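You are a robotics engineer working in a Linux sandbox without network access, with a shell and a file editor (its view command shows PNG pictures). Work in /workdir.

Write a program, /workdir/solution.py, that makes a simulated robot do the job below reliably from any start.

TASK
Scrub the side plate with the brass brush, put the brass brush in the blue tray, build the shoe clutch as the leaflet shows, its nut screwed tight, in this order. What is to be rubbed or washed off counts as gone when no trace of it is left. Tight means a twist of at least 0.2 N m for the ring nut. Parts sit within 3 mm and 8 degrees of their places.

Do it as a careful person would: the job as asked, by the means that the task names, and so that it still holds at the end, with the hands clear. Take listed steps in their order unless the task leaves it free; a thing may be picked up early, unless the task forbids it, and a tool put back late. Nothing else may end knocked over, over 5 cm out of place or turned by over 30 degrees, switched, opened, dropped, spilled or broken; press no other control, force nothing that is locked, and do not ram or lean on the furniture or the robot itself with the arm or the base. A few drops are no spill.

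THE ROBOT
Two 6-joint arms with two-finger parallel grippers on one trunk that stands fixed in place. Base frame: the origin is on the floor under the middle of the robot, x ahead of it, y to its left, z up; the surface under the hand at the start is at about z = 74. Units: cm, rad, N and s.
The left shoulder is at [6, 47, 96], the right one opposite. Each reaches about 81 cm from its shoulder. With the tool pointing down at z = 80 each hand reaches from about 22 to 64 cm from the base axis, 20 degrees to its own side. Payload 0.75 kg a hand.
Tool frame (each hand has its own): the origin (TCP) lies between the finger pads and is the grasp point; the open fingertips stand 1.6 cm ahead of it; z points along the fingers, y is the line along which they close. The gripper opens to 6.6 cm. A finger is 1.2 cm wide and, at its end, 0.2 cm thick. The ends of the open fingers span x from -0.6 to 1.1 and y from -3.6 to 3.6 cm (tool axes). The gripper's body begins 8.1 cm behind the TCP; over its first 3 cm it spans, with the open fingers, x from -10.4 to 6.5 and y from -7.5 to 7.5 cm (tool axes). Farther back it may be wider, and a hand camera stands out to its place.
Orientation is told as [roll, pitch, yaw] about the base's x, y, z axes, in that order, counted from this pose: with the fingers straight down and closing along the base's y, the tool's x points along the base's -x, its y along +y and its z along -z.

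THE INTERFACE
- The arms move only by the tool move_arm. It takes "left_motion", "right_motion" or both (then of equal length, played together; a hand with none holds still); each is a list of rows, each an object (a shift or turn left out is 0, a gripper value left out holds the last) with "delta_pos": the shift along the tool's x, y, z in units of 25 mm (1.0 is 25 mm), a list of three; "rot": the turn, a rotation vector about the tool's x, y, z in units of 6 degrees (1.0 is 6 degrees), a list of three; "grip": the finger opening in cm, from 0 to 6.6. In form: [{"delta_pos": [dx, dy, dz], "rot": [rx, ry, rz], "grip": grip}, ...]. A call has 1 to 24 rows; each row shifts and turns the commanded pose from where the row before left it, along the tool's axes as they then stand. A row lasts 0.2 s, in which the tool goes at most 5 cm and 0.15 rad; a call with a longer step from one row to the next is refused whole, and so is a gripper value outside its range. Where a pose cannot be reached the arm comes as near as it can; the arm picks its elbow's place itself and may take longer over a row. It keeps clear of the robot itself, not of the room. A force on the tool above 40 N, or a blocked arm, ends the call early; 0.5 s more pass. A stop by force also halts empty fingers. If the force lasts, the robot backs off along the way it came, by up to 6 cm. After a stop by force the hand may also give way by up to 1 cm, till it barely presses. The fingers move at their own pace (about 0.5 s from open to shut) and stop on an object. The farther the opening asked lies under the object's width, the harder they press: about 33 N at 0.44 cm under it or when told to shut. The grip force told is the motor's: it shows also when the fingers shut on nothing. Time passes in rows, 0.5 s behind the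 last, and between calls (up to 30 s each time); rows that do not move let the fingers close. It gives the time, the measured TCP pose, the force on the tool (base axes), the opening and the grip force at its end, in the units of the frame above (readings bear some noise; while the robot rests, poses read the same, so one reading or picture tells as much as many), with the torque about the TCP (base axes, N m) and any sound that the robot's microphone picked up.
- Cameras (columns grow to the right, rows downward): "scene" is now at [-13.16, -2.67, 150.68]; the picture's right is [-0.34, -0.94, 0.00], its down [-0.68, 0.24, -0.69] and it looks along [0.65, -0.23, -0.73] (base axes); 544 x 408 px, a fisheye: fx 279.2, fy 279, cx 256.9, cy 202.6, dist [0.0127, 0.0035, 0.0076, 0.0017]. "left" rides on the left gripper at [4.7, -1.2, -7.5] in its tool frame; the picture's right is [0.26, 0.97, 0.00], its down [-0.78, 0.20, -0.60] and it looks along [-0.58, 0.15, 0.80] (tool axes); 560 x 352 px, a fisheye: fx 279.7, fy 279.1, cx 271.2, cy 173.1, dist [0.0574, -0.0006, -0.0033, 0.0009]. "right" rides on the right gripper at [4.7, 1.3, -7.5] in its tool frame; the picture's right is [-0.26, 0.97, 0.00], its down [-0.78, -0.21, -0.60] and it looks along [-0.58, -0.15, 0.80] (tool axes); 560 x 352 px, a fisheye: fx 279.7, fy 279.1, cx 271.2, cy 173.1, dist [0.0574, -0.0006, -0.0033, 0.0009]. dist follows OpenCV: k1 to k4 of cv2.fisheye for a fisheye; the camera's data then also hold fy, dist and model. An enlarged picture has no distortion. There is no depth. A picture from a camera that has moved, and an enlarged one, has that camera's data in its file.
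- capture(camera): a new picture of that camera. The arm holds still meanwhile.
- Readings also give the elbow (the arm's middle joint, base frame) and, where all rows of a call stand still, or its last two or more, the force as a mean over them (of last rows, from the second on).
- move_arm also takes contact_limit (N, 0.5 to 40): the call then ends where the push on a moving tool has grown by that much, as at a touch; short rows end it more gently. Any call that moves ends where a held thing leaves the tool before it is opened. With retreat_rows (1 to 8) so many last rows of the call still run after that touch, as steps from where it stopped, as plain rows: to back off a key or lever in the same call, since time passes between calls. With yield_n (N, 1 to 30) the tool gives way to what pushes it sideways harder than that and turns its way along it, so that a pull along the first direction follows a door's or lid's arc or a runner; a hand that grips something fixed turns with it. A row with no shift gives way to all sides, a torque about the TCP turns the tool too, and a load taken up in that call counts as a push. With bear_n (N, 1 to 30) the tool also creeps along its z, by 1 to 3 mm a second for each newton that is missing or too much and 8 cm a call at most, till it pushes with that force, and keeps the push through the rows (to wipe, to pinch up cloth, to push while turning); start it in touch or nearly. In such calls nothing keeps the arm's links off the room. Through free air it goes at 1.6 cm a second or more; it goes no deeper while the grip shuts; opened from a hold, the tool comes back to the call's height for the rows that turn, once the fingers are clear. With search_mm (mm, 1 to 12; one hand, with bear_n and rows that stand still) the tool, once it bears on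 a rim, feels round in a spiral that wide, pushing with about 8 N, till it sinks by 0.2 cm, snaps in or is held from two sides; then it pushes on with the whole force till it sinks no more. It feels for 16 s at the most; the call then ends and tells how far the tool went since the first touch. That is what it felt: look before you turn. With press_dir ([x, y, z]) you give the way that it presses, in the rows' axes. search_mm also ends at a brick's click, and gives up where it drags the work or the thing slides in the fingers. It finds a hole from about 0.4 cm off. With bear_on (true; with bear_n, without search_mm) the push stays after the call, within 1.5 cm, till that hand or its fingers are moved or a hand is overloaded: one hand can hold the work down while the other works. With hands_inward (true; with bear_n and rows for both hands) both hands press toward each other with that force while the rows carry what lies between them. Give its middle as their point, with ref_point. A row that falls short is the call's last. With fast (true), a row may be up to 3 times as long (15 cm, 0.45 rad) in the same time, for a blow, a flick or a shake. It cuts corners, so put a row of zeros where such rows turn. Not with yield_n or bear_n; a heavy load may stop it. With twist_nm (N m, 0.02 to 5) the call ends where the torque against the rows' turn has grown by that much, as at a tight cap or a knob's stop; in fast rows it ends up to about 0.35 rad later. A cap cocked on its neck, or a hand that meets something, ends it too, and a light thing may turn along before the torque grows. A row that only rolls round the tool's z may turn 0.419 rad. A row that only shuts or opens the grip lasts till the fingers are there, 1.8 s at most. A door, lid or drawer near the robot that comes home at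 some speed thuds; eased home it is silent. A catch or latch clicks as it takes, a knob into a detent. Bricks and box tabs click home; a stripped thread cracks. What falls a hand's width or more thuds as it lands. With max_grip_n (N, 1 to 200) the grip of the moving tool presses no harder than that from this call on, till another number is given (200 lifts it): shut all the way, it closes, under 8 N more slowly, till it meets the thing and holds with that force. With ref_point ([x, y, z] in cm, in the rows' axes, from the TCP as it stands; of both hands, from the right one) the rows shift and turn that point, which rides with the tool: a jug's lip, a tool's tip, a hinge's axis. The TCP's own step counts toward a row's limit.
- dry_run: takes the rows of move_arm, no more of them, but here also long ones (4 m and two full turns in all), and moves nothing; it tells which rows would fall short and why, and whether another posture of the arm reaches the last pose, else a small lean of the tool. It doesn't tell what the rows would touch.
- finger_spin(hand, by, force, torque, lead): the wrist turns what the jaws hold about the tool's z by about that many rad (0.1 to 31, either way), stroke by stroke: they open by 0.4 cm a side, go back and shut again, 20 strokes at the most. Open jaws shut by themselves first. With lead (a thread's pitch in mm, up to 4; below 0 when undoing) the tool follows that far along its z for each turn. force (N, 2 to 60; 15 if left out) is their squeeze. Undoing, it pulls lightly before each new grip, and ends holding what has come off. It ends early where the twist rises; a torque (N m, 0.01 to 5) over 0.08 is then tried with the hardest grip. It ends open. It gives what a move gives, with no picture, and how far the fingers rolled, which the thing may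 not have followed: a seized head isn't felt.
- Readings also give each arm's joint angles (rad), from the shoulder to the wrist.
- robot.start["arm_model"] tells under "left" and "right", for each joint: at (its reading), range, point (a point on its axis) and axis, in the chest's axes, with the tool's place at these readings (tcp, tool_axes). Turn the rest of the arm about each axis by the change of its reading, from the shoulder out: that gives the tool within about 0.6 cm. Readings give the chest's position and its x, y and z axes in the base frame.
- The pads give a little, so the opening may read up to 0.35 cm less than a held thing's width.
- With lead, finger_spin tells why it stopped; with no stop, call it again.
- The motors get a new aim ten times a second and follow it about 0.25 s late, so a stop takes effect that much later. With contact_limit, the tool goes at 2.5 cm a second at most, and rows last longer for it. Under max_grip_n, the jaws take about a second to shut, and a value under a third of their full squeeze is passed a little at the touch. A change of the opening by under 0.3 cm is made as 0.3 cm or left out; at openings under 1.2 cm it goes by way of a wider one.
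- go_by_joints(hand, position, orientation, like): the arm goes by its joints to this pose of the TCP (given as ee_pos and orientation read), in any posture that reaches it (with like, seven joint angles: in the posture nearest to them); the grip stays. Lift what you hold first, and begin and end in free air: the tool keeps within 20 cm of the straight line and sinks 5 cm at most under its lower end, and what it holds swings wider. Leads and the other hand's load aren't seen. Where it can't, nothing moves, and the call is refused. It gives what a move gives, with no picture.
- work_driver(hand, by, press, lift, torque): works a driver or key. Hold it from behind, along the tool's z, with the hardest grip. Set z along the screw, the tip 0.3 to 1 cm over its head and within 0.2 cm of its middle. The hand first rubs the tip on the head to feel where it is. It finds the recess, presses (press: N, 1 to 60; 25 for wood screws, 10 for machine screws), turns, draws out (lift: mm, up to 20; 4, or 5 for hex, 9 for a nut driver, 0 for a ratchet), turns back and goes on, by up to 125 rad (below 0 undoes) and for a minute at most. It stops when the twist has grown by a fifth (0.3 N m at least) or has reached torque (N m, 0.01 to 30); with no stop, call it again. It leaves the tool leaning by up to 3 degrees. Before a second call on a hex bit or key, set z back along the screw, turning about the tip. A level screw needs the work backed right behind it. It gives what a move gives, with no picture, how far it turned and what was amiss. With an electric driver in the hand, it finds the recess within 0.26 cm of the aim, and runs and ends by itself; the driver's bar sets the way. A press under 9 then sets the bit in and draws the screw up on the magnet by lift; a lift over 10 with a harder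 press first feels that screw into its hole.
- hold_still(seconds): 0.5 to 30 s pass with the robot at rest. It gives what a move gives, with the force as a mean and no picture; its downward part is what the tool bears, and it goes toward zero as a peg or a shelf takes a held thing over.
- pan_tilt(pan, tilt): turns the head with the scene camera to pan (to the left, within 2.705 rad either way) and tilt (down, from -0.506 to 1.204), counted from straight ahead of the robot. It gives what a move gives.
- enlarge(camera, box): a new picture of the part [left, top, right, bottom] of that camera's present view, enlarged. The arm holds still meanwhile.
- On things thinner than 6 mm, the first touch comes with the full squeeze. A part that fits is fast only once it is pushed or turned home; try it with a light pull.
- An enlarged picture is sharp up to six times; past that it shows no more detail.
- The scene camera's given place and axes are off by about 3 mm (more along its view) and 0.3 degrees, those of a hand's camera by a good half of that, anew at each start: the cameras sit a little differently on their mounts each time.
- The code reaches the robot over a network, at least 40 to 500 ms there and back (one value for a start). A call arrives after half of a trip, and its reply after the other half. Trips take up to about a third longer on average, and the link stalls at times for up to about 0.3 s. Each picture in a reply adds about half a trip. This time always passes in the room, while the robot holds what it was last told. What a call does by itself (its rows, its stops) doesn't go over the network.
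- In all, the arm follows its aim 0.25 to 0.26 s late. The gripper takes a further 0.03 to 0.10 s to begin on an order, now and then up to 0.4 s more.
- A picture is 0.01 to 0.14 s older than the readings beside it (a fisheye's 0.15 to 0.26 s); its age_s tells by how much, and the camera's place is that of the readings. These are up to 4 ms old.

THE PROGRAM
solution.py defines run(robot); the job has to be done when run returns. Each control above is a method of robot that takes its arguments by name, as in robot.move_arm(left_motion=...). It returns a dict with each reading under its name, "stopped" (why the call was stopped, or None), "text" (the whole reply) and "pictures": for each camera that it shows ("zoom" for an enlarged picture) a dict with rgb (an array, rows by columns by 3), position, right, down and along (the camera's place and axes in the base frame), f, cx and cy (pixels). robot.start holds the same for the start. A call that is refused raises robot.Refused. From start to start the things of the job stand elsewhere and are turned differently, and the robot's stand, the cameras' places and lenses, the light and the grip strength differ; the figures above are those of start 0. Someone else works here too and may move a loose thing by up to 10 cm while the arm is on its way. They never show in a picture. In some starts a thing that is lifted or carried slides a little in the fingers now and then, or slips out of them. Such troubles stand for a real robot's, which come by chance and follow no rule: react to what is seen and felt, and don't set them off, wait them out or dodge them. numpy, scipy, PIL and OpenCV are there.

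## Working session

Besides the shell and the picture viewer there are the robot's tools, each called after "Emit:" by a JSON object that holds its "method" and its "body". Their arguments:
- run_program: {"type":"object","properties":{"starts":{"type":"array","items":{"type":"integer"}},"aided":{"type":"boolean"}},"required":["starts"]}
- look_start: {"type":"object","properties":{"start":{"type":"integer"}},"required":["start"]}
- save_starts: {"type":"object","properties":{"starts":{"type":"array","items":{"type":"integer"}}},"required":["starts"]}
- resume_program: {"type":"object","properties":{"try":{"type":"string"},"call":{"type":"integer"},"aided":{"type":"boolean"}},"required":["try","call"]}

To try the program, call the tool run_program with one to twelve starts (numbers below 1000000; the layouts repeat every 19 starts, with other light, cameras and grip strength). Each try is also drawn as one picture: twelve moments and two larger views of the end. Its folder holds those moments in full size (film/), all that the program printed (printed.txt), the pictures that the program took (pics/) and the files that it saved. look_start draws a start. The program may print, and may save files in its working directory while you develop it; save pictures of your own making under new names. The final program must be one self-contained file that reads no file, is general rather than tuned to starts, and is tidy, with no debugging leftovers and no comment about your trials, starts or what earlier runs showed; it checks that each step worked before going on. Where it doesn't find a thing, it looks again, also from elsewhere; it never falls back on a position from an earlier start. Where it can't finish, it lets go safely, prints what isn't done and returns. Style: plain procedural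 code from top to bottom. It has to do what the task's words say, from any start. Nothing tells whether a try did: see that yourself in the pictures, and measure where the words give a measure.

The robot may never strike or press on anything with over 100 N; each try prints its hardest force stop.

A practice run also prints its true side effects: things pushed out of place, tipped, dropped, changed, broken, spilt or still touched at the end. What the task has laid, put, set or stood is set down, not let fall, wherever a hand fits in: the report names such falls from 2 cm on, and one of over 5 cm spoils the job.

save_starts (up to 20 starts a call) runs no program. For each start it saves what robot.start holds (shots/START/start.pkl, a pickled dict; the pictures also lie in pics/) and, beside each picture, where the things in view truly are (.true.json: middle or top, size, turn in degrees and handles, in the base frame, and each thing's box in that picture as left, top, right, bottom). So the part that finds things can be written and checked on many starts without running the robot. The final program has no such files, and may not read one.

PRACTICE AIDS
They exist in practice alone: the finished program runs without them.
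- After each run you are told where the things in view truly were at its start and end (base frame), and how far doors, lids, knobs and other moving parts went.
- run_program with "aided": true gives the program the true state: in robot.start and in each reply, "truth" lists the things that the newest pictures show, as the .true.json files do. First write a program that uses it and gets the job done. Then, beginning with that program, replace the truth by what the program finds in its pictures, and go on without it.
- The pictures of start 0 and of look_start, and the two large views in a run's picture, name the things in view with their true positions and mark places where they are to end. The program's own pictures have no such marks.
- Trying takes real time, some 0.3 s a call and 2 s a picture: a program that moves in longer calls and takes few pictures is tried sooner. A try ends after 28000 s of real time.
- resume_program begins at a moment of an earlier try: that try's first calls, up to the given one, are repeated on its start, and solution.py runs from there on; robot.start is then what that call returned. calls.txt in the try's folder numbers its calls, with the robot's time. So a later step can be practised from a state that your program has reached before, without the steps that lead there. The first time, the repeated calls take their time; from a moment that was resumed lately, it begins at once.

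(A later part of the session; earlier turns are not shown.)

```bash
cd /workdir && cat src/e_survey.py
```

```text
# ---------------------------------------------------------------- surveying the bench
# A view is a camera that stands still: a function that enlarges a place, and the pictures taken so far.

SHOES = ("shoe 1", "shoe 2", "shoe 3")
LOOSE = {"brush": BRUSH, **dict.fromkeys(SHOES, SHOE), "plate": PLATE, "drum": DRUM, "nut": NUT}
UPRIGHT, OVERTURNED = np.eye(3), rot_x(np.pi)
WAYS_TO_LIE = {
    "shoe": [UPRIGHT, OVERTURNED, rot_x(np.pi / 2) @ rot_z(rad(52)), rot_x(-np.pi / 2) @ rot_z(rad(52))],
    "nut": [UPRIGHT, rot_x(np.pi / 2)],
    "drum": [UPRIGHT, OVERTURNED],
    "plate": [UPRIGHT],
    "brush": [UPRIGHT, rot_x(np.pi / 2), rot_x(-np.pi / 2), OVERTURNED],
}
PLATE_SEAT, DRUM_SEAT, THREAD_TOP = DISC_TOP + SHOE_HEIGHT, 3.4, 9.2
NUT_SEAT = DRUM_SEAT + DRUM_HEIGHT
head = {}
last_seen = {}


def pose_of(name):
    return world[name][1]


def middle_of(name):
    return apply(pose_of(name), world[name][0]["middle"])


def missing(names):
    return [name for name in names if name not in world and name not in built]


def things_near(point, radius, but=()):
    return [(thing, pose) for name, (thing, pose) in world.items()
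            if name not in but and norm(apply(pose, thing["middle"]) - point) < radius + thing["radius"]]


def gap_to(things, points):
    gaps = [clearance(thing, apply(inverse(pose), points)) for thing, pose in things]
    return np.min(gaps, 0) if gaps else np.full(points.shape[:-1], np.inf)


def posed_at(thing, point, axes):
    return frame(point - axes @ thing["middle"], axes)


def on_holder(z, degrees=0.0):
    return pose_of("holder") @ frame(z * UP, rot_z(rad(degrees)))


def seats_for(name):
    """Where a part may go now; nowhere before its turn."""
    if name in SHOES:
        taken = [yaw_of(seat) for _, seat in built.values()]
        return [on_holder(DISC_TOP, a) for a in (0, 120, 240) if all(abs(wrap(rad(a) - b)) > 1 for b in taken)]
    turn_and_height = {"plate": (3, PLATE_SEAT), "drum": (4, DRUM_SEAT), "nut": (5, THREAD_TOP)}.get(name)
    return [on_holder(turn_and_height[1])] if turn_and_height and turn_and_height[0] == len(built) else []


def assembly_shape():
    """The holder with the parts that are built onto it, as one shape."""
    edges, rings, rods = [HOLDER["edges"]], HOLDER["rings"][:2], list(HOLDER["rods"])
    for part, seat in built.values():
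        angle, z = np.degrees(yaw_of(seat)), seat[2, 3]
        edges.append(np.c_[apply(seat, part["edges"][:, :3]), part["edges"][:, 3:] @ seat[:3, :3].T])
        (rods if part["rods"] else rings).extend(tuple(np.add(ring, (0, 0, 0, 0, angle, angle, z, z))) for ring in part["rings"])
    return shape("holder", edges, HOLDER["middle"], HOLDER["radius"], rings, HOLDER["boxes"], rods)


def count_as_built(name, seat):
    world.pop(name, None)
    built[name] = (LOOSE[name], inverse(pose_of("holder")) @ seat)
    world["holder"] = (assembly_shape(), pose_of("holder"))


def count_as_loose(name):
    part, seat = built.pop(name)
    world.update({"holder": (assembly_shape(), pose_of("holder")), name: (part, pose_of("holder") @ seat)})


def brought_to_rest(thing, pose, direction, supports):
    """Slide a pose along a direction to where it touches the supports, if possible on all sides of its middle."""
    slides, skin = np.arange(-5, 5, 0.05), apply(pose, thing["skin"])
    gaps, gaps_below = (gap_to(supports, skin + slides[:, None, None] * direction - down * UP) for down in (0, 0.1))
    spread = (skin - apply(pose, thing["middle"])) @ np.array([polar(1, a) for a in range(0, 360, 30)]).T
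    borne = (gaps < 0.35) & (gaps_below < gaps - 0.05)
    topples = np.where(borne[..., None], spread, -9).max(1).min(1) < -0.5
    return shifted(pose, slides[np.argmin(np.abs(gaps.min(1)) + 0.45 * topples + 0.03 * np.abs(slides))] * direction)


def colour_masks(picture):
    red, blue = tints(picture)
    wood = (np.abs(red - 0.18) < 0.12) & (np.abs(blue + 0.28) < 0.11)
    bright = picture["rgb"][..., 0] > 100
    if wood.sum() > 1000:
        red, blue = red - np.median(red[wood]) + 0.18, blue - np.median(blue[wood]) - 0.28
        bright = picture["rgb"][..., 0] > 0.8 * np.median(picture["rgb"][wood, 0])
    grey = (red > -0.07) & (red < 0.12) & (np.abs(blue - 0.07) < 0.115)
    return dict(wood=wood, green=(red < -0.08) & (blue < 0), red=(red > 0.5) & (blue > -0.25), grey=grey,
                blue=(red < -0.35) & (blue > 0.45), orange=(red > 0.45) & (blue < -0.25) & bright,
                plate=grey | ((red > -0.07) & (red < 0.25) & (np.abs(blue + 0.02) < 0.15)))


def bench_mask(picture, back=19.5):
    """The pixels that show the board and the table around it, so far back, without the basket."""
    pixels = np.dstack(np.meshgrid(*map(np.arange, picture["rgb"].shape[1::-1])))
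    x, y, _ = np.moveaxis(apply(inverse(pose_of("board")), on_plane(picture, pixels, BOARD_Z + 1)), -1, 0)
    return (x > -25) & (x < back) & (y > -48) & (y < 44) & ((y < 27.5) | (x < 0)) & ~picture.get("mask", np.False_)


def patches(picture, mask, z, least):
    """The patches of a mask that cover at least so many cm2 at height z, largest first: (area, points, core)."""
    mask = cv2.morphologyEx(mask.astype(np.uint8), cv2.MORPH_OPEN, np.ones((3, 3)))
    (count, labels), depth, found = cv2.connectedComponents(mask), cv2.distanceTransform(mask, cv2.DIST_L2, 5), []
    for label in range(1, count):
        pixels = np.argwhere(labels == label)[:, ::-1]
        corners = on_plane(picture, pixels.mean(0) + [[0, 0], [1, 0], [0, 1]], z)
        area = len(pixels) * norm(np.cross(corners[1] - corners[0], corners[2] - corners[0]))
        if area >= least:
            points = on_plane(picture, pixels, z)
            found.append((area, points, points[depth[labels == label].argmax()]))
    return sorted(found, key=lambda patch: -patch[0])


def main_patch(picture, mask, z, least):
    """The points of the largest patch and of those near it, or None."""
    found = [points for _, points, _ in patches(picture, mask, z, least)]
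    return np.vstack([points for points in found if norm(points.mean(0) - found[0].mean(0)) < 14]) if found else None


def outline_of(points):
    """The middle of the least rectangle around points, and the direction of its long side."""
    (x, y), (length, width), degrees = cv2.minAreaRect(points[:, :2].astype(np.float32))
    return np.array([x, y, points[0, 2]]), rad(degrees + 90 * (width > length))


def is_plausible(picture, thing, pose):
    """Whether a fit lies on the bench, is no shoe that is known, and holds more in its outline than bare bench."""
    masks, middle = colour_masks(picture), apply(pose, thing["middle"])
    bare, outline = masks["wood"] | masks["green"], painted(picture, [apply(pose, thing["skin"])], 2)
    return bare[outline].mean() < 0.7 and gap_to(things_near(middle, 0) if thing is SHOE else [world["surroundings"]], middle) > 0.2


def head_view(robot):
    return (lambda point, radius: zoom(robot, "scene", head["lens"], point, radius)), []


def close_up(view, point, radius):
    """An enlarged picture of a place; an earlier one of this view serves if it shows it."""
    enlarge, pictures = view
    for picture in pictures:
        pixel, margin = project(picture, point), radius * picture["f"] / norm(point - picture["position"])
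        if (pixel > margin).all() and (pixel < np.array(picture["rgb"].shape[1::-1]) - margin).all():
            return picture
    pictures.append(enlarge(point, radius))
    return pictures[-1]


def fit_standing(picture, thing, point, yaws, z, others=()):
    guesses = [frame([point[0], point[1], z], rot_z(yaw)) for yaw in yaws]
    pose, quality = fit(picture, thing, guesses, 2.5, others, (1, 1, 1, 0.01, 0.01, 0.15))
    middle = on_plane(picture, project(picture, apply(pose, thing["middle"])), z + thing["middle"][2])
    return posed_at(thing, middle, rot_z(yaw_of(pose))), quality


def lying_poses(thing, point):
    """Groups of poses in which a loose thing may lie at a point, the likeliest first."""
    tips = [turn(polar(rad(24 if thing is not PLATE else 11), azimuth)) for azimuth in range(0, 360, 60)]
    ways = WAYS_TO_LIE[thing["name"]]
    for some_ways, some_tips in itertools.product((ways[:1], ways[1:]), ([UPRIGHT], tips)):
        yield [posed_at(thing, point, tip @ rot_z(rad(yaw)) @ way) for way in some_ways for tip in some_tips
               for yaw in range(0, 120 if thing is PLATE else 360, 360 if thing["period"] == 0 and abs(way[2, 2]) > 0.5 else 15)]


def brush_poses(picture, points):
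    """Poses that put the ends of the brush on the ends of its patch."""
    centre, yaw = outline_of(points)
    reach = (points - centre) @ polar(1, np.degrees(yaw))
    ends = project(picture, [points[reach < reach.min() + 0.6].mean(0), points[reach > reach.max() - 0.6].mean(0)])
    lines = []
    for rise, (tail, tip) in itertools.product(np.arange(-3.2, 3.3, 0.8), (ends, ends[::-1])):
        tail, tip = on_plane(picture, tail, centre[2] - rise), on_plane(picture, tip, centre[2] + rise)
        axes = rot_z(np.arctan2(*(tip - tail)[1::-1])) @ rot_y(-np.arcsin(unit(tip - tail)[2]))
        lines.append((abs(norm(tip - tail) - 16.6) + 0.1 * abs(rise), frame((tail + tip) / 2, axes)))
    return [[pose @ frame(axes=rot_x(rad(roll))) @ frame(-1.7 * UP) for roll in np.arange(0, 360, 22.5)
             for _, pose in sorted(lines, key=lambda found: found[0])[:10]]]


def fit_lying(picture, thing, groups, reach, keep):
    """Fit a loose thing from groups of guesses till one fits well, and let it rest on what is under it."""
    best, near = (None, 0.0), []
    for guesses in groups:
        if guesses and best[1] < 0.72:
            near = things_near(apply(guesses[0], thing["middle"]), thing["radius"] + 3, but=["surroundings", "board"])
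            best = max(best, fit(picture, thing, guesses, reach, near, (1.0, 0.3), keep), key=lambda found: found[1])
    if best[0] is None:
        return best
    sight = unit(apply(best[0], thing["middle"]) - picture["position"])
    supports = [(dict(support, rings=[ring for ring in support["rings"] if ring[3] > 1]), pose) for support, pose in near]
    pose = brought_to_rest(thing, best[0], sight, supports + [world["board"]])
    return refine(picture, thing, pose, near, (4, 3, 2, 2), (0.15, 0.3))


def find_fixtures(view, overview):
    """Find the board, the holder and the tray."""
    masks = colour_masks(overview)
    if "board" not in world:
        grid = np.dstack(np.meshgrid(np.arange(10, 90, 0.5), np.arange(-50, 60, 0.5), [BOARD_Z], indexing="ij"))
        wood = sample(masks["wood"] - np.float32(2) * masks["green"], project(overview, grid))
        cover = cv2.boxFilter(wood, -1, (104, 64), borderType=cv2.BORDER_CONSTANT)
        pose, quality = fit_standing(overview, BOARD, grid[cover > cover.max() - 0.003].mean(0), [0], BOARD_Z)
        if quality < 0.4:
            raise Failed("the board is not clear to see")
        world.update(board=(BOARD, pose), surroundings=(SURROUNDINGS, pose))
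    for name, thing, colour in (("holder", assembly_shape(), "red"), ("tray", TRAY, "blue")):
        points = main_patch(overview, masks[colour] & bench_mask(overview), BOARD_Z + 1.3, 12)
        if points is None:
            raise Failed(f"the {name} is not in sight")
        point, yaw = outline_of(points)
        yaws = [yaw] if thing is TRAY else yaw + np.pi / 2 * np.arange(4)
        if name in world:
            yaws = [min(yaws, key=lambda a: abs(wrap(a - yaw_of(pose_of(name)))))]
        picture = close_up(view, point + 2 * UP, 11)
        pose, quality = fit_standing(picture, thing, point, yaws, BOARD_Z)
        if name in world:
            again = fit_standing(picture, thing, pose_of(name)[:3, 3], [yaw_of(pose_of(name))], BOARD_Z)
            pose, quality = max(again, (pose, quality), key=lambda found: found[1])
        if name == "holder" and name in world and quality < 0.45:
            cover = [(DRUM, frame([point[0], point[1], BOARD_Z + z])) for z in (3, 5.5, 8)]
            pose, quality = max(fit_standing(picture, thing, point, yaws, BOARD_Z, cover), (pose, quality), key=lambda found: found[1])
        if quality < 0.3:
            raise Failed(f"the {name} is not clear to see")
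        world[name] = (thing, pose)


def spun(thing, pose):
    """A pose, with the turns that a fit would not find by itself: the plate's yaw and the brush's roll."""
    if thing is BRUSH:
        level = rot_z(yaw_of(pose)) @ rot_y(-np.arcsin(pose[2, 0]))
        return [posed_at(thing, apply(pose, thing["middle"]), level @ way) for way in WAYS_TO_LIE["brush"]]
    return [pose @ frame(axes=rot_z(rad(yaw))) for yaw in (range(-60, 60, 15) if thing is PLATE else [0])]


def fit_above(picture, thing, seat, rises):
    """Fit a part that is straight above a seat by one of the rises. Gives that rise and its turn, or None."""
    guesses = [raised_by(pose, rise) for rise in rises[::6] for pose in spun(thing, seat)]
    pose, quality = fit(picture, thing, guesses, 0.3, [world["holder"]], (0.3, 0.05), 5)
    track = project(picture, apply(seat, thing["middle"]) + rises[:, None] * UP)
    off = norm(track - project(picture, apply(pose, thing["middle"])), axis=1) * norm(seat[:3, 3] - picture["position"]) / picture["f"]
    return (rises[off.argmin()], pose[:3, :3]) if quality > 0.5 and off.min() < (0.6 if thing is DRUM else 0.25) else None


def find_on_holder(view, name):
    """Look for a part in its seat, where it counts as built, or stuck on its way there."""
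    thing, picture = LOOSE[name], close_up(view, middle_of("holder") + 2 * UP, 10)
    lowest, highest, play = (-1.2, 1.3, 0.45) if thing is NUT else (0, 6.8 if thing is DRUM else 5.2, 0.25)
    for seat in seats_for(name):
        found = fit_above(picture, thing, seat, np.arange(lowest, highest, 0.05))
        if found:
            rise, axes = found
            change = turn_vector(seat[:3, :3].T @ axes) * [1, 1, thing["period"] != 0]
            if abs(rise) < play and norm(change) < rad(8):
                return count_as_built(name, seat)
            world[name] = (thing, posed_at(thing, apply(seat, thing["middle"]) + rise * UP, axes))
            return


def find_again(view, name):
    """Look for a thing where it was last known to be."""
    thing, pose = LOOSE[name], last_seen[name]
    if norm((pose - pose_of("holder"))[:2, 3]) < 6:
        find_on_holder(view, name)
    if missing([name]):
        pose, quality = fit_lying(close_up(view, apply(pose, thing["middle"]), thing["radius"] + 2), thing, [spun(thing, pose)], 1.0, 4)
        if quality > 0.62:
            world[name] = (thing, pose)


def find_at(view, names, seeds):
    """Look for things of one shape at these points."""
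    thing, fits = LOOSE[names[0]], []
    for seed in seeds:
        if sum(quality > 0.72 for _, quality in fits) < len(names):
            picture = close_up(view, seed, thing["radius"] + 2)
            pose, quality = fit_lying(picture, thing, lying_poses(thing, seed), 2.0, 5)
            if quality > 0.55 and is_plausible(picture, thing, pose):
                same = [k for k, (found, _) in enumerate(fits) if norm(apply(pose - found, thing["middle"])) < 1.5]
                fits.append(max([(pose, quality)] + [fits.pop(k) for k in same[::-1]], key=lambda found: found[1]))
    for name, (pose, _) in zip(names, sorted(fits, key=lambda found: -found[1])):
        world[name] = (thing, pose)


def find_by_patches(view, overview, mask, names, area):
    """Look for things of one shape, each covering about that area, in the patches of a mask."""
    known = things_near(O, np.inf, but=["board", "surroundings", "tray"])
    mask = mask & ~painted(overview, [apply(pose, thing["skin"]) for thing, pose in known], 2)
    found, seeds = patches(overview, mask, BOARD_Z + LOOSE[names[0]]["middle"][2] - 0.2, 0.3 * area), []
    for size, points, core in sorted(found, key=lambda patch: abs(np.log(patch[0] / area)))[:6]:
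        count, criteria = int(np.clip(round(size / area), 1, 5)), (cv2.TERM_CRITERIA_MAX_ITER, 10, 0)
        centres = cv2.kmeans(points.astype(np.float32), count, None, criteria, 2, cv2.KMEANS_PP_CENTERS)[2].astype(float)
        seeds += list(centres) + [core] * bool(norm(centres - core, axis=1).min() > 1.5)
    find_at(view, names, seeds)


def find_loose(view, overview):
    """Look for all the things that are missing."""
    for name in missing(last_seen):
        find_again(view, name)
    if missing(["plate"]):
        stand = apply(pose_of("board"), PLATE_STAND)
        pose, quality = fit_standing(close_up(view, stand, 7), PLATE, stand, rad(np.arange(0, 120, 15)), stand[2])
        if quality > 0.45 and norm(pose[:3, 3] - stand) < 0.8:
            world["plate"] = (PLATE, pose)
    masks = colour_masks(overview)
    points = main_patch(overview, masks["orange"] & bench_mask(overview), BOARD_Z + 1.6, 2)
    if missing(["brush"]) and points is not None:
        pose, quality = fit_lying(close_up(view, outline_of(points)[0], 11), BRUSH, brush_poses(overview, points), 0.6, 24)
        if quality > 0.4:
            world["brush"] = (BRUSH, pose)
    kinds = ((["drum"], "grey", 105), (["plate"], "plate", 60), (SHOES, "grey", 16), (["nut"], "grey", 7))
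    for back, (names, colour, area) in itertools.product((16, 20), kinds):
        if missing(names):
            find_by_patches(view, overview, masks[colour] & bench_mask(overview, back), missing(names), area)


def survey(robot):
    """See from the head where everything is that is not held or built in. The arms must be parked."""
    for name in LOOSE:
        if name in world and not hand_with(name):
            last_seen[name] = world.pop(name)[1]
    view = head_view(robot)
    overview = view[0](np.array([44.0, 0.0, BOARD_Z]), 42)
    find_fixtures(view, overview)
    find_loose(view, overview)
```

```bash
cd /workdir && cat src/i_build.py src/y_main.py log_tail.py
```

```text
# ---------------------------------------------------------------- building the clutch

SHAFT_STEP, THREAD_PITCH, NUT_OPENING = 8.04, 0.175, 4.6
TIGHT = 0.2  # N m


def at_height(goal, z):
    return raised_by(goal, pose_of("holder")[2, 3] + z - goal[2, 3])


def misfit(name, goal):
    """How far beside and how far above their places the holes of a part are, at the worst."""
    holes = HOLES[world[name][0]["name"]]
    error = apply(pose_of(name), holes) - apply(goal, holes)
    return norm(error[:, :2], axis=1).max(), error[:, 2].max()


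def hover(robot, hand, goal, look, tolerance):
    """Bring the load to a pose in free air, correcting by sight till its holes are in line."""
    for _ in range(5):
        settle(robot, hand, load_to(hand, goal))
        look()
        if misfit(arms[hand]["holds"], goal)[0] < tolerance:
            break


def sink(robot, hand, goal, look):
    """Lower the load straight down, then if need be toward the goal and harder. Gives whether it went down."""
    name = arms[hand]["holds"]
    for extra in (0.0, 0.3):
        aim = raised_by(goal, -extra) if extra else raised_by(pose_of(name), (goal - pose_of(name))[2, 3])
        follow(robot, hand, straight(tool_pose(hand), load_to(hand, aim), 0.35))
        look()
        if misfit(name, goal)[1] < 0.3:
            return True
    return False


def slip_over(robot, hand, goal, top, depth, look, tolerance=0.07):
    """Bring the holes of the load over pins that end at height top, and so deep onto them."""
    for _ in range(4):
        hover(robot, hand, at_height(goal, top + 0.4), look, tolerance)
        if sink(robot, hand, at_height(goal, top - depth), look):
            return
        follow(robot, hand, [raised_by(tool_pose(hand), 0.5)])
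    raise Failed(f"the {arms[hand]['holds']} does not go on")


def approach_holder(robot, hand, goal):
    travel(robot, hand, viewpoint(hand, load_to(hand, goal)))
    look_at(robot, hand, "holder", 2.5)
    travel(robot, hand, load_to(hand, goal))
    look_at(robot, hand, "holder", 0.8)


def check_seat(robot, hand, name, seat):
    """Look whether a part that was let go lies in its seat, and count it as built if so."""
    count_as_built(name, seat)
    picture = hand_picture(robot, hand, middle_of("holder"), 7)
    seen, _ = fit(picture, world["holder"][0], [pose_of("holder")], 0.8, (), (0.5, 0.05))
    count_as_loose(name)
    picture = seen_from(picture, pose_of("holder") @ inverse(seen) @ camera_pose(picture))
    world[name] = (LOOSE[name], see_thing(picture, hand, name, 0.8))
    beside, above = misfit(name, seat)
    if beside > 0.2 or not -0.5 < above < 0.2:
        raise Failed(f"the {name} lies {beside:.1f} cm beside and {above:.1f} cm above its seat")
    count_as_built(name, seat)


def fit_shoe(robot, name):
    hand, goal = fetch(robot, name, [raised_by(seat, 0.6) for seat in seats_for(name)], GRASPS["shoe"], 3.0)

    def look():
        look_at(robot, hand, "holder")

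    approach_holder(robot, hand, at_height(goal, PIN_TOP + 1.3))
    slip_over(robot, hand, goal, PIN_TOP, 0.7, look)
    if not any(sink(robot, hand, goal, look) for _ in range(3)):
        raise Failed(f"the {name} does not go on its second pin")
    let_go(robot, hand, 0.7)
    check_seat(robot, hand, name, at_height(goal, DISC_TOP))


def fit_plate(robot):
    """Bring the tipped plate over the shaft and onto the pin beside the fingers; let go, it drops on the others."""
    hand, seat = fetch(robot, "plate", [on_holder(SHAFT_TOP + 1, a) for a in (0, 120, 240)], GRASPS["plate"], 0.5)
    outward = unit(apply(seat @ inverse(arms[hand]["in_hand"]), TIP) * [1, 1, 0] - seat[:3, 3] * [1, 1, 0])
    pin = max(apply(seat, HOLES["plate"]), key=lambda hole: hole @ outward)
    goal = turned_about(seat, pin, rad(PLATE_TIP) * np.cross(UP, outward))

    def look():
        look_at(robot, hand, "holder")

    approach_holder(robot, hand, at_height(goal, SHAFT_TOP + 1.5))
    hover(robot, hand, at_height(goal, SHAFT_TOP + 0.8), look, 0.3)
    go(robot, hand, load_to(hand, at_height(goal, PIN_TOP + 2)))
    look()
    slip_over(robot, hand, goal, PIN_TOP + (goal - seat)[2, 3], 0.5, look)
    let_go(robot, hand, 0.7)
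    check_seat(robot, hand, "plate", at_height(seat, PLATE_SEAT))


def fit_drum(robot):
    """The drum hides the shaft from the hand that holds it, so the other hand watches from the side.

    The arm cannot raise it out there, so it comes from above and from the shoulder's side, and only sinks."""
    hand, goal = fetch(robot, "drum", [on_holder(DRUM_SEAT, a) for a in range(0, 360, 10)], GRASPS["drum"], 9.0)
    watcher, inward = other(hand), polar(-1, np.degrees(bearing(hand, goal[:3, 3])))

    def look(reach=0.6):
        check_load(hand)
        picture = hand_picture(robot, watcher, middle_of("drum"), 9)
        arms[hand]["in_hand"] = inverse(tool_pose(hand)) @ see_thing(picture, watcher, "drum", reach)
        carry_along(hand)

    def over_shaft(short, height):
        return load_to(hand, shifted(at_height(goal, SHAFT_TOP + height), short * inward))

    aim_camera(robot, watcher, middle_of("holder") + 3 * UP, rad(20), 29)
    for reach in (3.0, 0.4):
        look_at(robot, watcher, "holder", reach)
    if is_on_shaft("drum"):
        look(1.0)
    else:
        travel(robot, hand, over_shaft(2.5, 4.0))
        look(2.5)
        for short, height in ((0.7, 3.0), (0.2, 2.0), (0, 1.2), (0, 0.6)):
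            go(robot, hand, over_shaft(short, height))
            look(0.9)
    for z in (SHAFT_TOP - 1.0, SHAFT_STEP - 1.0, DRUM_SEAT + 1.8, DRUM_SEAT):
        if (pose_of("drum") - at_height(goal, z))[2, 3] > 0 and not any(sink(robot, hand, at_height(goal, z), look) for _ in range(4)):
            break
    if not is_on_shaft("drum"):
        raise Failed("the drum does not go on")
    let_go(robot, hand)
    check_seat(robot, watcher, "drum", goal)


def fit_nut(robot):
    """Set the nut on the end of the shaft, till it rests on the thread.

    Its faces look alike, but only one takes the thread; upside down, it slides on down to the drum."""
    if is_on_shaft("nut") and middle_of("nut")[2] < on_holder(THREAD_TOP)[2, 3]:
        world["nut"] = (NUT, posed_at(NUT, middle_of("nut"), OVERTURNED))
        done.add("finding the nut's top")
    either_way = "finding the nut's top" not in done and lean_of(pose_of("nut")) > rad(60)
    ways = (UPRIGHT, OVERTURNED) if either_way else (UPRIGHT,)
    goals = [on_holder(THREAD_TOP + NUT_HEIGHT / 2, a) @ posed_at(NUT, O, way) for a in range(0, 360, 10) for way in ways]
    hand, goal = fetch(robot, "nut", goals, GRASPS["nut"], 2.5)
    if goal[2, 2] < 0:
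        flip = posed_at(NUT, NUT["middle"], OVERTURNED)
        goal, arms[hand]["in_hand"] = goal @ flip, arms[hand]["in_hand"] @ flip
        carry_along(hand)

    def look():
        look_at(robot, hand, "holder")

    approach_holder(robot, hand, at_height(goal, SHAFT_TOP + 1.6))
    slip_over(robot, hand, goal, SHAFT_TOP, 0.7, look)
    let_go(robot, hand)
    check_seat(robot, hand, "nut", goal)


def fit_next_part(robot):
    wanted = [name for name in LOOSE if name not in built and seats_for(name)]
    name = min(wanted, key=lambda name: norm(middle_of(name) - middle_of("holder")) if name in world else np.inf)
    search_for(robot, name)
    if name in SHOES and name not in built:
        fit_shoe(robot, name)
    elif name not in built:
        {"plate": fit_plate, "drum": fit_drum, "nut": fit_nut}[name](robot)


def best_stroke(nut):
    """The hand and grasp with the most room to turn the nut, and four yaws of the nut along their stroke."""
    yaws, strokes = rad(np.arange(-270, 270, 3)), []
    poses = np.array([frame(nut[:3, 3], rot_z(yaw)) for yaw in yaws])
    things = things_near(nut[:3, 3], 30, but=["nut"])
    for hand, (grasp, _, _) in itertools.product(HANDS, pinches(0.5 * UP, polar(1, 0), 0, (33, 40, 45, 50, 55))):
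        fingers, body = hand_gaps(poses @ grasp, OPEN, things)
        elbow = joints_for(hand, as_read(hand, poses @ grasp))[:, 2]
        free = (joint_room(hand, poses @ grasp) > 0.03) & (elbow > 0.6) & (fingers > 0.2) & (body > 1.5)
        for is_free, run in itertools.groupby(range(len(yaws)), free.__getitem__):
            run = yaws[list(run)]
            if is_free and len(run) > 5:
                stations = run.mean() + min(np.ptp(run), rad(96)) * np.linspace(0.5, -0.5, 4)
                strokes.append((min(len(run), 50) - 10 * grasp[2, 2] - 10 * (grasp[2, 0] > 0), hand, grasp, stations))
    if not strokes:
        raise Failed("no hand can turn the nut")
    return max(strokes, key=lambda stroke: stroke[0])[1:]


def turn_nut_down(robot, heights):
    """Turn the nut stroke by stroke about its own axis, noting its height, till the pads slip on it at its seat.

    Gives by how much the twist has grown there."""
    hand, grasp, yaws = best_stroke(on_holder(NUT_SEAT))
    arm, errors = arms[hand], {}

    def tool(yaw, rise=0.0):
        return frame(on_holder(heights[-1] + rise)[:3, 3], rot_z(yaw)) @ grasp

    def swing(stations, rise):
        """The way round the nut by these yaws; the arm's error differs from one to the next."""
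        marks, path = [arm["read"] @ inverse(grasp)], []
        for yaw in stations:
            arm.update(errors.get(yaw, {}))
            marks.append(as_read(hand, tool(yaw, rise)) @ inverse(grasp))
        for start, end in zip(marks, marks[1:]):
            count = rows_between(start, end, swing=0.135)
            path += [as_true(hand, between(start, end, k / count) @ grasp) for k in range(1, count + 1)]
        return path

    def look(yaw, reach):
        """Note the arm's error at a yaw; a change of it means that the holder has crept, and holds for all yaws."""
        picture = look_at(robot, hand, "holder", reach)
        if yaw in errors:
            creep = arm["offset"] - errors[yaw]["offset"]
            errors.update({key: dict(error, offset=error["offset"] + creep) for key, error in errors.items()})
        errors[yaw] = dict(offset=arm["offset"], twist=arm["twist"])
        return picture

    def measure(picture, span):
        """How much higher than expected the nut is seen."""
        found = fit_above(picture, NUT, on_holder(heights[-1]), np.arange(-span, span + 0.01, 0.025))
        return found[0] if found else 0.0

    park(robot, other(hand))
    travel(robot, hand, backed_off(tool(yaws[0]), 3.5), NUT_OPENING)
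    look_at(robot, hand, "holder", 2.5)
    go(robot, hand, tool(yaws[0], 0.9))
    rises = []
    for yaw in yaws:
        move(robot, hand, swing([yaw], 0.9))
        rises.append(measure(look(yaw, 1.5), 1.2))
    if heights[-1] > THREAD_TOP - 0.15 and abs(np.median(rises)) > 0.5:
        raise Failed("the nut does not rest on the thread")
    heights[-1] = max(heights[-1] + np.median(rises), NUT_SEAT)
    twists, growth, stations, turned, misses = [], [], yaws, 0.0, 0
    while len(growth) < 16 and not (len(growth) > 5 and min(growth[-4:]) > 0.22):
        move(robot, hand, swing(stations[::-1][1:], 0.0))
        heights[-1] = max(heights[-1] + 0.5 * measure(look(stations[0], 0.9), 0.3), NUT_SEAT)
        for _ in range(3):
            if norm((tool_pose(hand) - tool(stations[0]))[:3, 3]) > 0.2:
                follow(robot, hand, [tool(stations[0])])
                look(stations[0], 0.6)
        set_grip(robot, hand, 0)
        if 2.2 < arm["width"] < 3.1:
            advance = THREAD_PITCH * np.ptp(stations) / (2 * np.pi)
            follow(robot, hand, swing(stations[1:], -advance - 0.05))
            turned, twist = turned + advance, arm["torque"][2]
            heights.append(max(heights[-1] - advance, NUT_SEAT))
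            world["nut"] = (NUT, on_holder(heights[-1]))
            if heights[-1] < NUT_SEAT + 0.3 and twists:
                growth.append(twist - np.median(twists))
            else:
                twists.append(twist)
        else:
            misses += 1
        set_grip(robot, hand, NUT_OPENING)
        if misses > 3:
            raise Failed("the fingers miss the nut")
        if turned > 2.5 or turned > 0.5 and heights[-1] > THREAD_TOP - 0.2:
            raise Failed("the nut does not come down the thread")
        stations = yaws[2:] if growth and growth[-1] > 0.13 and heights[-1] < NUT_SEAT + 0.15 else yaws
    let_go(robot, hand, 0.4)
    return np.median(growth[-5:])


def screw_nut(robot):
    """While it is turned the nut counts as loose; after a trouble it stays so unless it has taken the thread."""
    heights = [built["nut"][1][2, 3]]
    count_as_loose("nut")
    try:
        if turn_nut_down(robot, heights) < TIGHT:
            doubts.append("the nut is down on the drum, but the twist was not felt to grow enough")
        done.add("tightening")
    finally:
        if heights[-1] < THREAD_TOP - 0.2:
            count_as_built("nut", on_holder(heights[-1]))


# ---------------------------------------------------------------- the job

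STEPS = (("scrubbing the side plate", scrub_plate, lambda: "scrubbing" in done),
         ("putting the brush in the tray", stow_brush, brush_is_in_tray),
         ("fitting the parts", fit_next_part, lambda: len(built) == 6),
         ("screwing the nut tight", screw_nut, lambda: "tightening" in done))


def steps_left():
    return [(title, step) for title, step, is_done in STEPS if not is_done()]


def get_ready(robot):
    for hand in HANDS:
        move(robot, hand, by_joints(hand, tool_pose(hand), park_pose(hand)), OPEN)
        if arms[hand]["calibration"] < 0.8:
            calibrate_camera(hand, robot.capture(camera=hand)["pictures"][hand])
    robot.pan_tilt(pan=0.03, tilt=0.9)
    head["lens"] = robot.capture(camera="scene")["pictures"]["scene"]


def clear_hands(robot):
    for hand in HANDS:
        free_hand(robot, hand)
    for hand in HANDS:
        park(robot, hand)


def run(robot):
    """Look over the bench and do the first step that is not done, again and again; after a trouble, clear the hands first."""
    wake_arms(robot)
    troubles, went_well = 0, True
    for _ in range(40):
        try:
            if not head:
                get_ready(robot)
            if not went_well:
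                clear_hands(robot)
            if not hand_with("brush"):
                for hand in HANDS:
                    park(robot, hand)
                survey(robot)
            if not steps_left() or troubles > 15:
                break
            steps_left()[0][1](robot)
            went_well = True
            for arm in arms.values():
                arm["tried"].clear()
        except (Failed, robot.Refused) as trouble:
            print("Trouble:", trouble)
            troubles, went_well = troubles + 1, False
    else:
        with contextlib.suppress(Failed, robot.Refused):
            clear_hands(robot)
    for doubt in doubts:
        print(f"Not sure: {doubt}.")
    print("Not done: " + ", ".join(title for title, _ in steps_left()) + "." if steps_left() else "The job is done.")
# ---- development only
import pickle, time as _time, os as _os
_LOG = open("log.txt", "w"); _N = [0, 0.0]; _T = []
np.set_printoptions(precision=2, suppress=True, linewidth=200)
def say(*a):
    print(f"[{_N[0]} {_N[1]:.0f}]", *a, file=_LOG, flush=True)
class Spy:
    def __init__(s, r): s.r = r; s.start = r.start; s.Refused = r.Refused; s.last = r.start
    def __getattr__(s, n):
        def call(**k):
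            rep = getattr(s.r, n)(**k); _N[0] += 1; _N[1] = rep.get("t", _N[1])
            if "left_ee_pos" in rep: s.last = rep
            if n in ("enlarge", "capture"): _T[:] = rep.get("truth") or []
            odd = [l for l in rep["text"].split("\n") if not l.startswith(("left_", "right_", "t:", "chest", "head pan", "truth", "stops so far", "stopped in row")) and "joints allow" not in l and n not in ("enlarge", "capture")]
            if rep.get("stopped") or odd: say("  !", n, rep.get("stopped"), " | ".join(odd)[:400])
            return rep
        return call
def _state(): return dict(arms={h: {k: v for k, v in a.items() if k != "lens"} for h, a in arms.items()}, world={n: (t["name"], p) for n, (t, p) in world.items()}, built={n: (t["name"], p) for n, (t, p) in built.items()})
_zoom = zoom
def zoom(robot, camera, lens, point, radius):
    p = _zoom(robot, camera, lens, point, radius); p["n"] = _N[0]
    q = {k: v for k, v in p.items() if k != "rgb"}; q["jpg"] = cv2.imencode(".jpg", p["rgb"], [1, 97])[1]
    with open("looks.pkl", "ab") as f: pickle.dump(dict(n=_N[0], camera=camera, pic=q, state=_state(), truth=list(_T)), f)
    return p
_fit = fit
def fit(picture, thing, guesses, reach, *a, **k):
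    pose, q = _fit(picture, thing, guesses, reach, *a, **k)
    g = min(guesses, key=lambda g: norm(g - pose))
    if "mask" in picture: say("    fit", thing["name"], f"q{q:.2f}", "d", apply(pose, thing["middle"]) - apply(g, thing["middle"]), "r", np.degrees(turn_vector(pose @ inverse(g))).round(1), len(guesses))
    with open("looks.pkl", "ab") as f: pickle.dump(dict(fit=picture.get("n"), name=thing["name"], pose=inverse(camera_pose(picture)) @ pose, q=q), f)
    return pose, q
_follow = follow
def follow(robot, hand, path, opening=None, **o):
    a = arms[hand]; w0 = a["way"].copy(); s = tool_pose(hand); ok = _follow(robot, hand, path, opening, **o); T = tool_pose(hand)
    dq = (joints_for(hand, a["read"]) - joints_for(hand, as_read(hand, path[-1]))) * 1000
    say("  move", hand[0], len(path), "to", path[-1][:3, 3], "by", path[-1][:3, 3] - s[:3, 3], "err", T[:3, 3] - path[-1][:3, 3], "dq", " ".join(f"{d:.0f}{'*' if x != y else ''}" for d, x, y in zip(dq, w0, a["way"])), "F", np.round(robot.last[hand + "_contact_force"]), f"w{a['width']:.2f} e{joints_for(hand, a['read'])[2]:.2f} s{strain(hand, T):.0f} tz{robot.last[hand + '_torque'][2]:.2f} g{robot.last[hand + '_grip_force']:.1f}", "" if ok else "STOP")
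    return ok
def _traced(name, show=None):
    f = globals()[name]
    def g(*a, **k):
        say(name, *[x for x in a if isinstance(x, (str, float, int))]); t = _time.process_time()
        try: r = f(*a, **k)
        except Failed as e: say(name, "FAILED", e); raise
        if show: say("   ->", name, show(a, r), f"cpu{_time.process_time() - t:.1f}")
        return r
    globals()[name] = g
def _pit(T): return f"p{np.degrees(np.arccos(-T[2, 2])):.0f}{'f' if T[2, 0] > .1 else ''}"
_traced("plan_move", lambda a, r: "none" if not r[1] else f"{r[1]} merit {r[0]:.2f} {_pit(pose_of(a[0]) @ r[2]['pose'])}>{_pit(r[3] @ r[2]['pose'])} to {r[3][:3, 3]} yaw {np.degrees(yaw_of(r[3])):.0f} goal {r[4]}")
_traced("survey", lambda a, r: {n: (middle_of(n).round(1).tolist(), round(np.degrees(lean_of(pose_of(n))))) for n in world if n not in ("surroundings",)})
_traced("take", lambda a, r: f"w {arms[a[1]]['width']} of {a[3]['width']} in hand d {apply(arms[a[1]]['in_hand'] @ a[3]['pose'], TIP) - TIP} r {np.degrees(turn_vector(arms[a[1]]['in_hand'] @ a[3]['pose'])).round(1)}")
_traced("best_stroke", lambda a, r: f"{r[0]} {_pit(r[1])} {np.degrees(r[2])}")
_traced("fit_above", lambda a, r: r and round(r[0], 2))
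_traced("turn_nut_down", lambda a, r: r)
_traced("drag_nearer")
_traced("plan_hand_over", lambda a, r: f"merit {r[0]:.2f} " + (f"{r[1][0]} at {r[1][2][:3, 3]} goal {r[2] is not None}" if r[1] else ""))
_traced("rusty_sectors", lambda a, r: r.astype(int))
_traced("scrub_sector", lambda a, r: r)
for _n in ("put_down", "let_go", "check_seat", "slip_over", "sink", "approach_holder", "hand_over", "set_aside", "free_hand", "look_from_hand", "find_on_holder", "fit_shoe", "fit_plate", "fit_drum", "fit_nut"): _traced(_n)
_correct = correct_hand
def correct_hand(hand, T):
    _correct(hand, T); a = arms[hand]; say("    hand", hand[0], "off", a["offset"], "twist", np.degrees(turn_vector(a["twist"])).round(1), "band", (a["band"] * 1000).round())
_misfit = misfit
def misfit(name, goal):
    r = _misfit(name, goal); holes = HOLES[world[name][0]["name"]]
    say("    misfit", f"z{goal[2, 3] - BOARD_Z:.2f}", *(apply(pose_of(name), holes) - apply(goal, holes)), "r", np.degrees(turn_vector(pose_of(name) @ inverse(goal))).round(1))
    return r
def truth(*names): return [(t["name"][:12], t.get("centre"), t.get("yaw"), t.get("tilt")) for t in _T if any(n in t["name"] for n in names) and "centre" in t and "board" not in t["name"]]
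_look_at = look_at
def look_at(robot, hand, fixture, reach=0.4):
    r = _look_at(robot, hand, fixture, reach)
    if "drum" in built and "nut" in world and fixture == "holder": say("    NUT", f"z{pose_of('nut')[2, 3] - BOARD_Z:.2f}", truth("nut", "drive"))
    return r
def _step(f):
    def g(robot):
        say("=====", f.__name__)
        try: f(robot); say("OK", f.__name__)
        except Exception as e: say("FAILED STEP", f.__name__, repr(e)); raise
    return g
STEPS = tuple((t, _step(f), d) for t, f, d in STEPS)
_run = run
def after(robot): pass
def before(robot): pass
def run(robot):
    robot = Spy(robot); before(robot); _run(robot); say("END", steps_left()); after(robot)
```

```bash
cd /workdir && cat t_l9.py ed.py dev.py fake.py | cut -c1-260
```

```text
import sys; sys.argv=['x']
from t_plan import *
load(9)
for label_,B in (('survey',pose_of('brush')),('true',posed_at(BRUSH,np.array([63.9,-9.2,76.6]),rot_z(rad(-88))@rot_y(rad(-5.5))))):
    world['brush']=(BRUSH,B); g=GRASPS['brush']
    print(label_,middle_of('brush'),pose_of('board')[:3,3])
    for h in HANDS:
        T=B@g['pose']; r=reach_ease(h,'brush',T,2.0); e=grasp_ease(h,'brush',B,g); f,b=hand_gaps(T,3.1,things_near(O,np.inf,but=['brush']))
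        for k in np.argsort(-r)[:5]: print(h,f"x{apply(g['pose'][k],TIP)[0]:.1f} p{np.degrees(np.arccos(-T[k,2,2])):.0f} reach {r[k]:.2f} ease {e[k]:.2f} fing {f[k]:.1f} body {b[k]:.1f}",joints_for(h,T[k]))
def sub(f,a,b,n=1):
    f=f if '/' in f else '/workdir/src/'+f
    s=open(f).read(); assert a in s,(f,a); open(f,'w').write(s.replace(a,b,n))
def cut(f,first,nxt,new):
    f='/workdir/src/'+f; s=open(f).read(); a=s.index(first); b=s.index(nxt,a+1) if nxt else len(s); open(f,'w').write(s[:a]+new+s[b:])
import glob,pickle,sys,time
for f in sorted(glob.glob('/workdir/src/[a-y]_*.py')): exec(compile(open(f).read(),f,'exec'))
def overlay(pic,items,k=1.5,others=()):
    im=cv2.resize(np.ascontiguousarray(pic['rgb']),None,fx=k,fy=k,interpolation=cv2.INTER_CUBIC)
    for j,(thing,pose) in enumerate(items):
        E=visible_edges(pic,thing,pose,[x for i,x in enumerate(items) if i!=j]+list(others))
        for u in project(pic,apply(pose,E[:,:3])): cv2.circle(im,(int((u[0]+.5)*k*8-4),int((u[1]+.5)*k*8-4)),8,[(0,255,0),(255,255,0),(0,255,255),(255,0,255)][j%4],-1,cv2.LINE_AA,3)
    return im
def sheet(ims,out='/workdir/v/a.png',cols=3,size=560):
    ims=[cv2.resize(im,(size,int(size*im.shape[0]/im.shape[1])),interpolation=cv2.INTER_AREA) for im in ims]
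    h=max(i.shape[0] for i in ims); W=np.zeros((h*((len(ims)+cols-1)//cols),size*cols,3),np.uint8)
    for j,im in enumerate(ims): W[j//cols*h:j//cols*h+im.shape[0],j%cols*size:j%cols*size+size]=im
    cv2.imwrite(out,W[...,::-1])
def label(im,text):
    im=np.ascontiguousarray(im).copy(); cv2.putText(im,text,(5,24),0,im.shape[1]/900,(255,255,0),2); return im
def rpose(r,h): return frame(r[h+'_ee_pos'],Rotation.from_euler('xyz',r[h+'_orientation']).as_matrix()@TOOL_DOWN)
np.set_printoptions(precision=2,suppress=True,linewidth=160)
def looks(run):
    L={}; f=open(f'/workdir/runs/{run}/looks.pkl','rb')
    while True:
        try: r=pickle.load(f)
        except EOFError: break
        if 'pic' in r:
            r['pic']['rgb']=cv2.imdecode(r['pic']['jpg'],1); r['fits']=[]; r['pic'].update({'mask':r['pic']['mask']>0} if 'mask' in r['pic'] else {}); L[r['n']]=r
        elif r['fit'] in L: L[r['fit']]['fits'].append((r['name'],camera_pose(L[r['fit']]['pic'])@r['pose'],r['q']))
    return L
SH=dict(holder=HOLDER,shoe=SHOE,plate=PLATE,drum=DRUM,nut=NUT,brush=BRUSH,tray=TRAY,board=BOARD,surroundings=SURROUNDINGS)
def show(run,ns,cols=3,size=560,fits=True):
    L=looks(run); ims=[]
    for n in ns:
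        r=L[n]; best={}
        for nm,p,q in r['fits']:
            if q>=best.get(nm,(0,0))[1]: best[nm]=(p,q)
        ims.append(label(overlay(r['pic'],[(SH[nm],p) for nm,(p,q) in best.items()] if fits else []),f"{n} "+" ".join(f"{nm} {q:.2f}" for nm,(p,q) in best.items())))
    sheet(ims,cols=cols,size=size)
"""Offline stand-in: ideal kinematics, blank pictures, fits return their guess."""
import sys,os,pickle,glob,time,numpy as np
from scipy.spatial.transform import Rotation
os.makedirs('/tmp/fake'+sys.argv[1],exist_ok=True); os.chdir('/tmp/fake'+sys.argv[1])
for f in ('looks.pkl',):
    if os.path.exists(f): os.remove(f)
i=int(sys.argv[1]); G={}
exec(compile(open('/workdir/solution.py').read(),'solution.py','exec'),G)
g=type('g',(),{'__getattr__':lambda s,k:G[k]})()
start=pickle.load(open(f'/workdir/shots/{i}/start.pkl','rb'))
pics=[e.get('pic',e) for e in pickle.load(open(sorted(glob.glob(f'/workdir/runs/00[67]_start{i%19}/log.pkl'))[-1],'rb'))]
class R:
    class Refused(Exception): pass
    def __init__(s):
        s.start=start; s.t=0; s.calls=0; s.pics=0
        s.T={h:g.frame(start[h+'_ee_pos'],Rotation.from_euler('xyz',start[h+'_orientation']).as_matrix()@g.TOOL_DOWN) for h in g.HANDS}; s.w={h:6.6 for h in g.HANDS}
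    def reply(s,text='',**k):
        s.calls+=1; s.t+=.3; r=dict(t=s.t,stopped=None,text=text,**k)
        for h,T in s.T.items():
            q=g.joints_for(h,T)+np.array([1.5,10,-1,-1,6,5])*0e-3; T=g.pose_for(h,q)
            r.update({h+'_ee_pos':T[:3,3].tolist(),h+'_orientation':Rotation.from_matrix(T[:3,:3]@g.TOOL_DOWN).as_euler('xyz').tolist(),h+'_grip_width':s.w[h],h+'_contact_force':[0,0,0],h+'_torque':[0,0,0],h+'_grip_force':0})
        return r
    def move_arm(s,**k):
        text=''; n=0
        for h in g.HANDS:
            rows=k.get(h+'_motion',[]); assert len(rows)<=24; n=max(n,len(rows))
            for row in rows:
                d=np.array(row.get('delta_pos',[0,0,0]))*2.5; w=np.array(row.get('rot',[0,0,0]))*np.radians(6); m=3 if k.get('fast') else 1
                assert np.linalg.norm(d)<=5*m and np.linalg.norm(w)<=.15*m,(d,w)
                s.T[h]=s.T[h]@g.frame(d,g.turn(w)); q=g.joints_for(h,s.T[h])
                if (q<g.JOINT_LOW-.2).any() or (q>g.JOINT_HIGH+.1).any() or q[2]<.01: text='out of reach'; print('REACH',h,q.round(2))
                if 'grip' in row:
                    s.w[h]=row['grip']
                    if row['grip']==0:
                        tip=g.apply(s.T[h],g.TIP); n_=min((x for x in g.world if x in g.LOOSE),key=lambda x:g.gap_to([g.world[x]],tip[None])[0])
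                        s.w[h]=dict(shoe=2.35,plate=2.8,drum=3.8,nut=2.6,brush=1.4)[g.world[n_][0]['name']]
        s.t+=.2*n+.5; return s.reply(text)
    def dry_run(s,**k): return s.reply("ok")
    def pan_tilt(s,**k): return s.reply()
    def hold_still(s,seconds): s.t+=seconds; return s.reply()
    def capture(s,camera): s.pics+=1; return s.reply(pictures={camera:pics[0] if camera=='scene' else start['pictures'][camera]})
    def enlarge(s,camera,box): s.pics+=1; return s.reply(pictures={'zoom':dict(pics[1],f=400.,rgb=pics[1]['rgb'].copy())})
real=G['survey']; done=[]
def survey(robot):
    if done: r.pics+=5; return
    done.append(1); z=G['zoom']
    G['zoom']=lambda robot,camera,lens,point,radius: pics[1] if radius>40 else min(pics[1:],key=lambda p:np.abs(g.project(p,point)-272).max() if p is not pics[1] else 272-radius*p['f']/100*.8)
    real(robot); G['zoom']=z
    G['fit']=lambda picture,thing,guesses,*a,**k:(guesses[len(guesses)//2],.8)
    G['refine']=lambda picture,thing,pose,*a,**k:(pose,.8)
G['survey']=survey; G['rusty_sectors']=lambda robot: np.zeros(6,bool)
if len(sys.argv)>2: exec(sys.argv[2],G)
r=R(); t0=time.time(); G['run'](r); print('sim',round(r.t),'calls',r.calls,'pics',r.pics,'cpu',round(time.time()-t0),'real min',round((2.3*(r.t+time.time()-t0)+.3*r.calls+2*r.pics)/60))
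```

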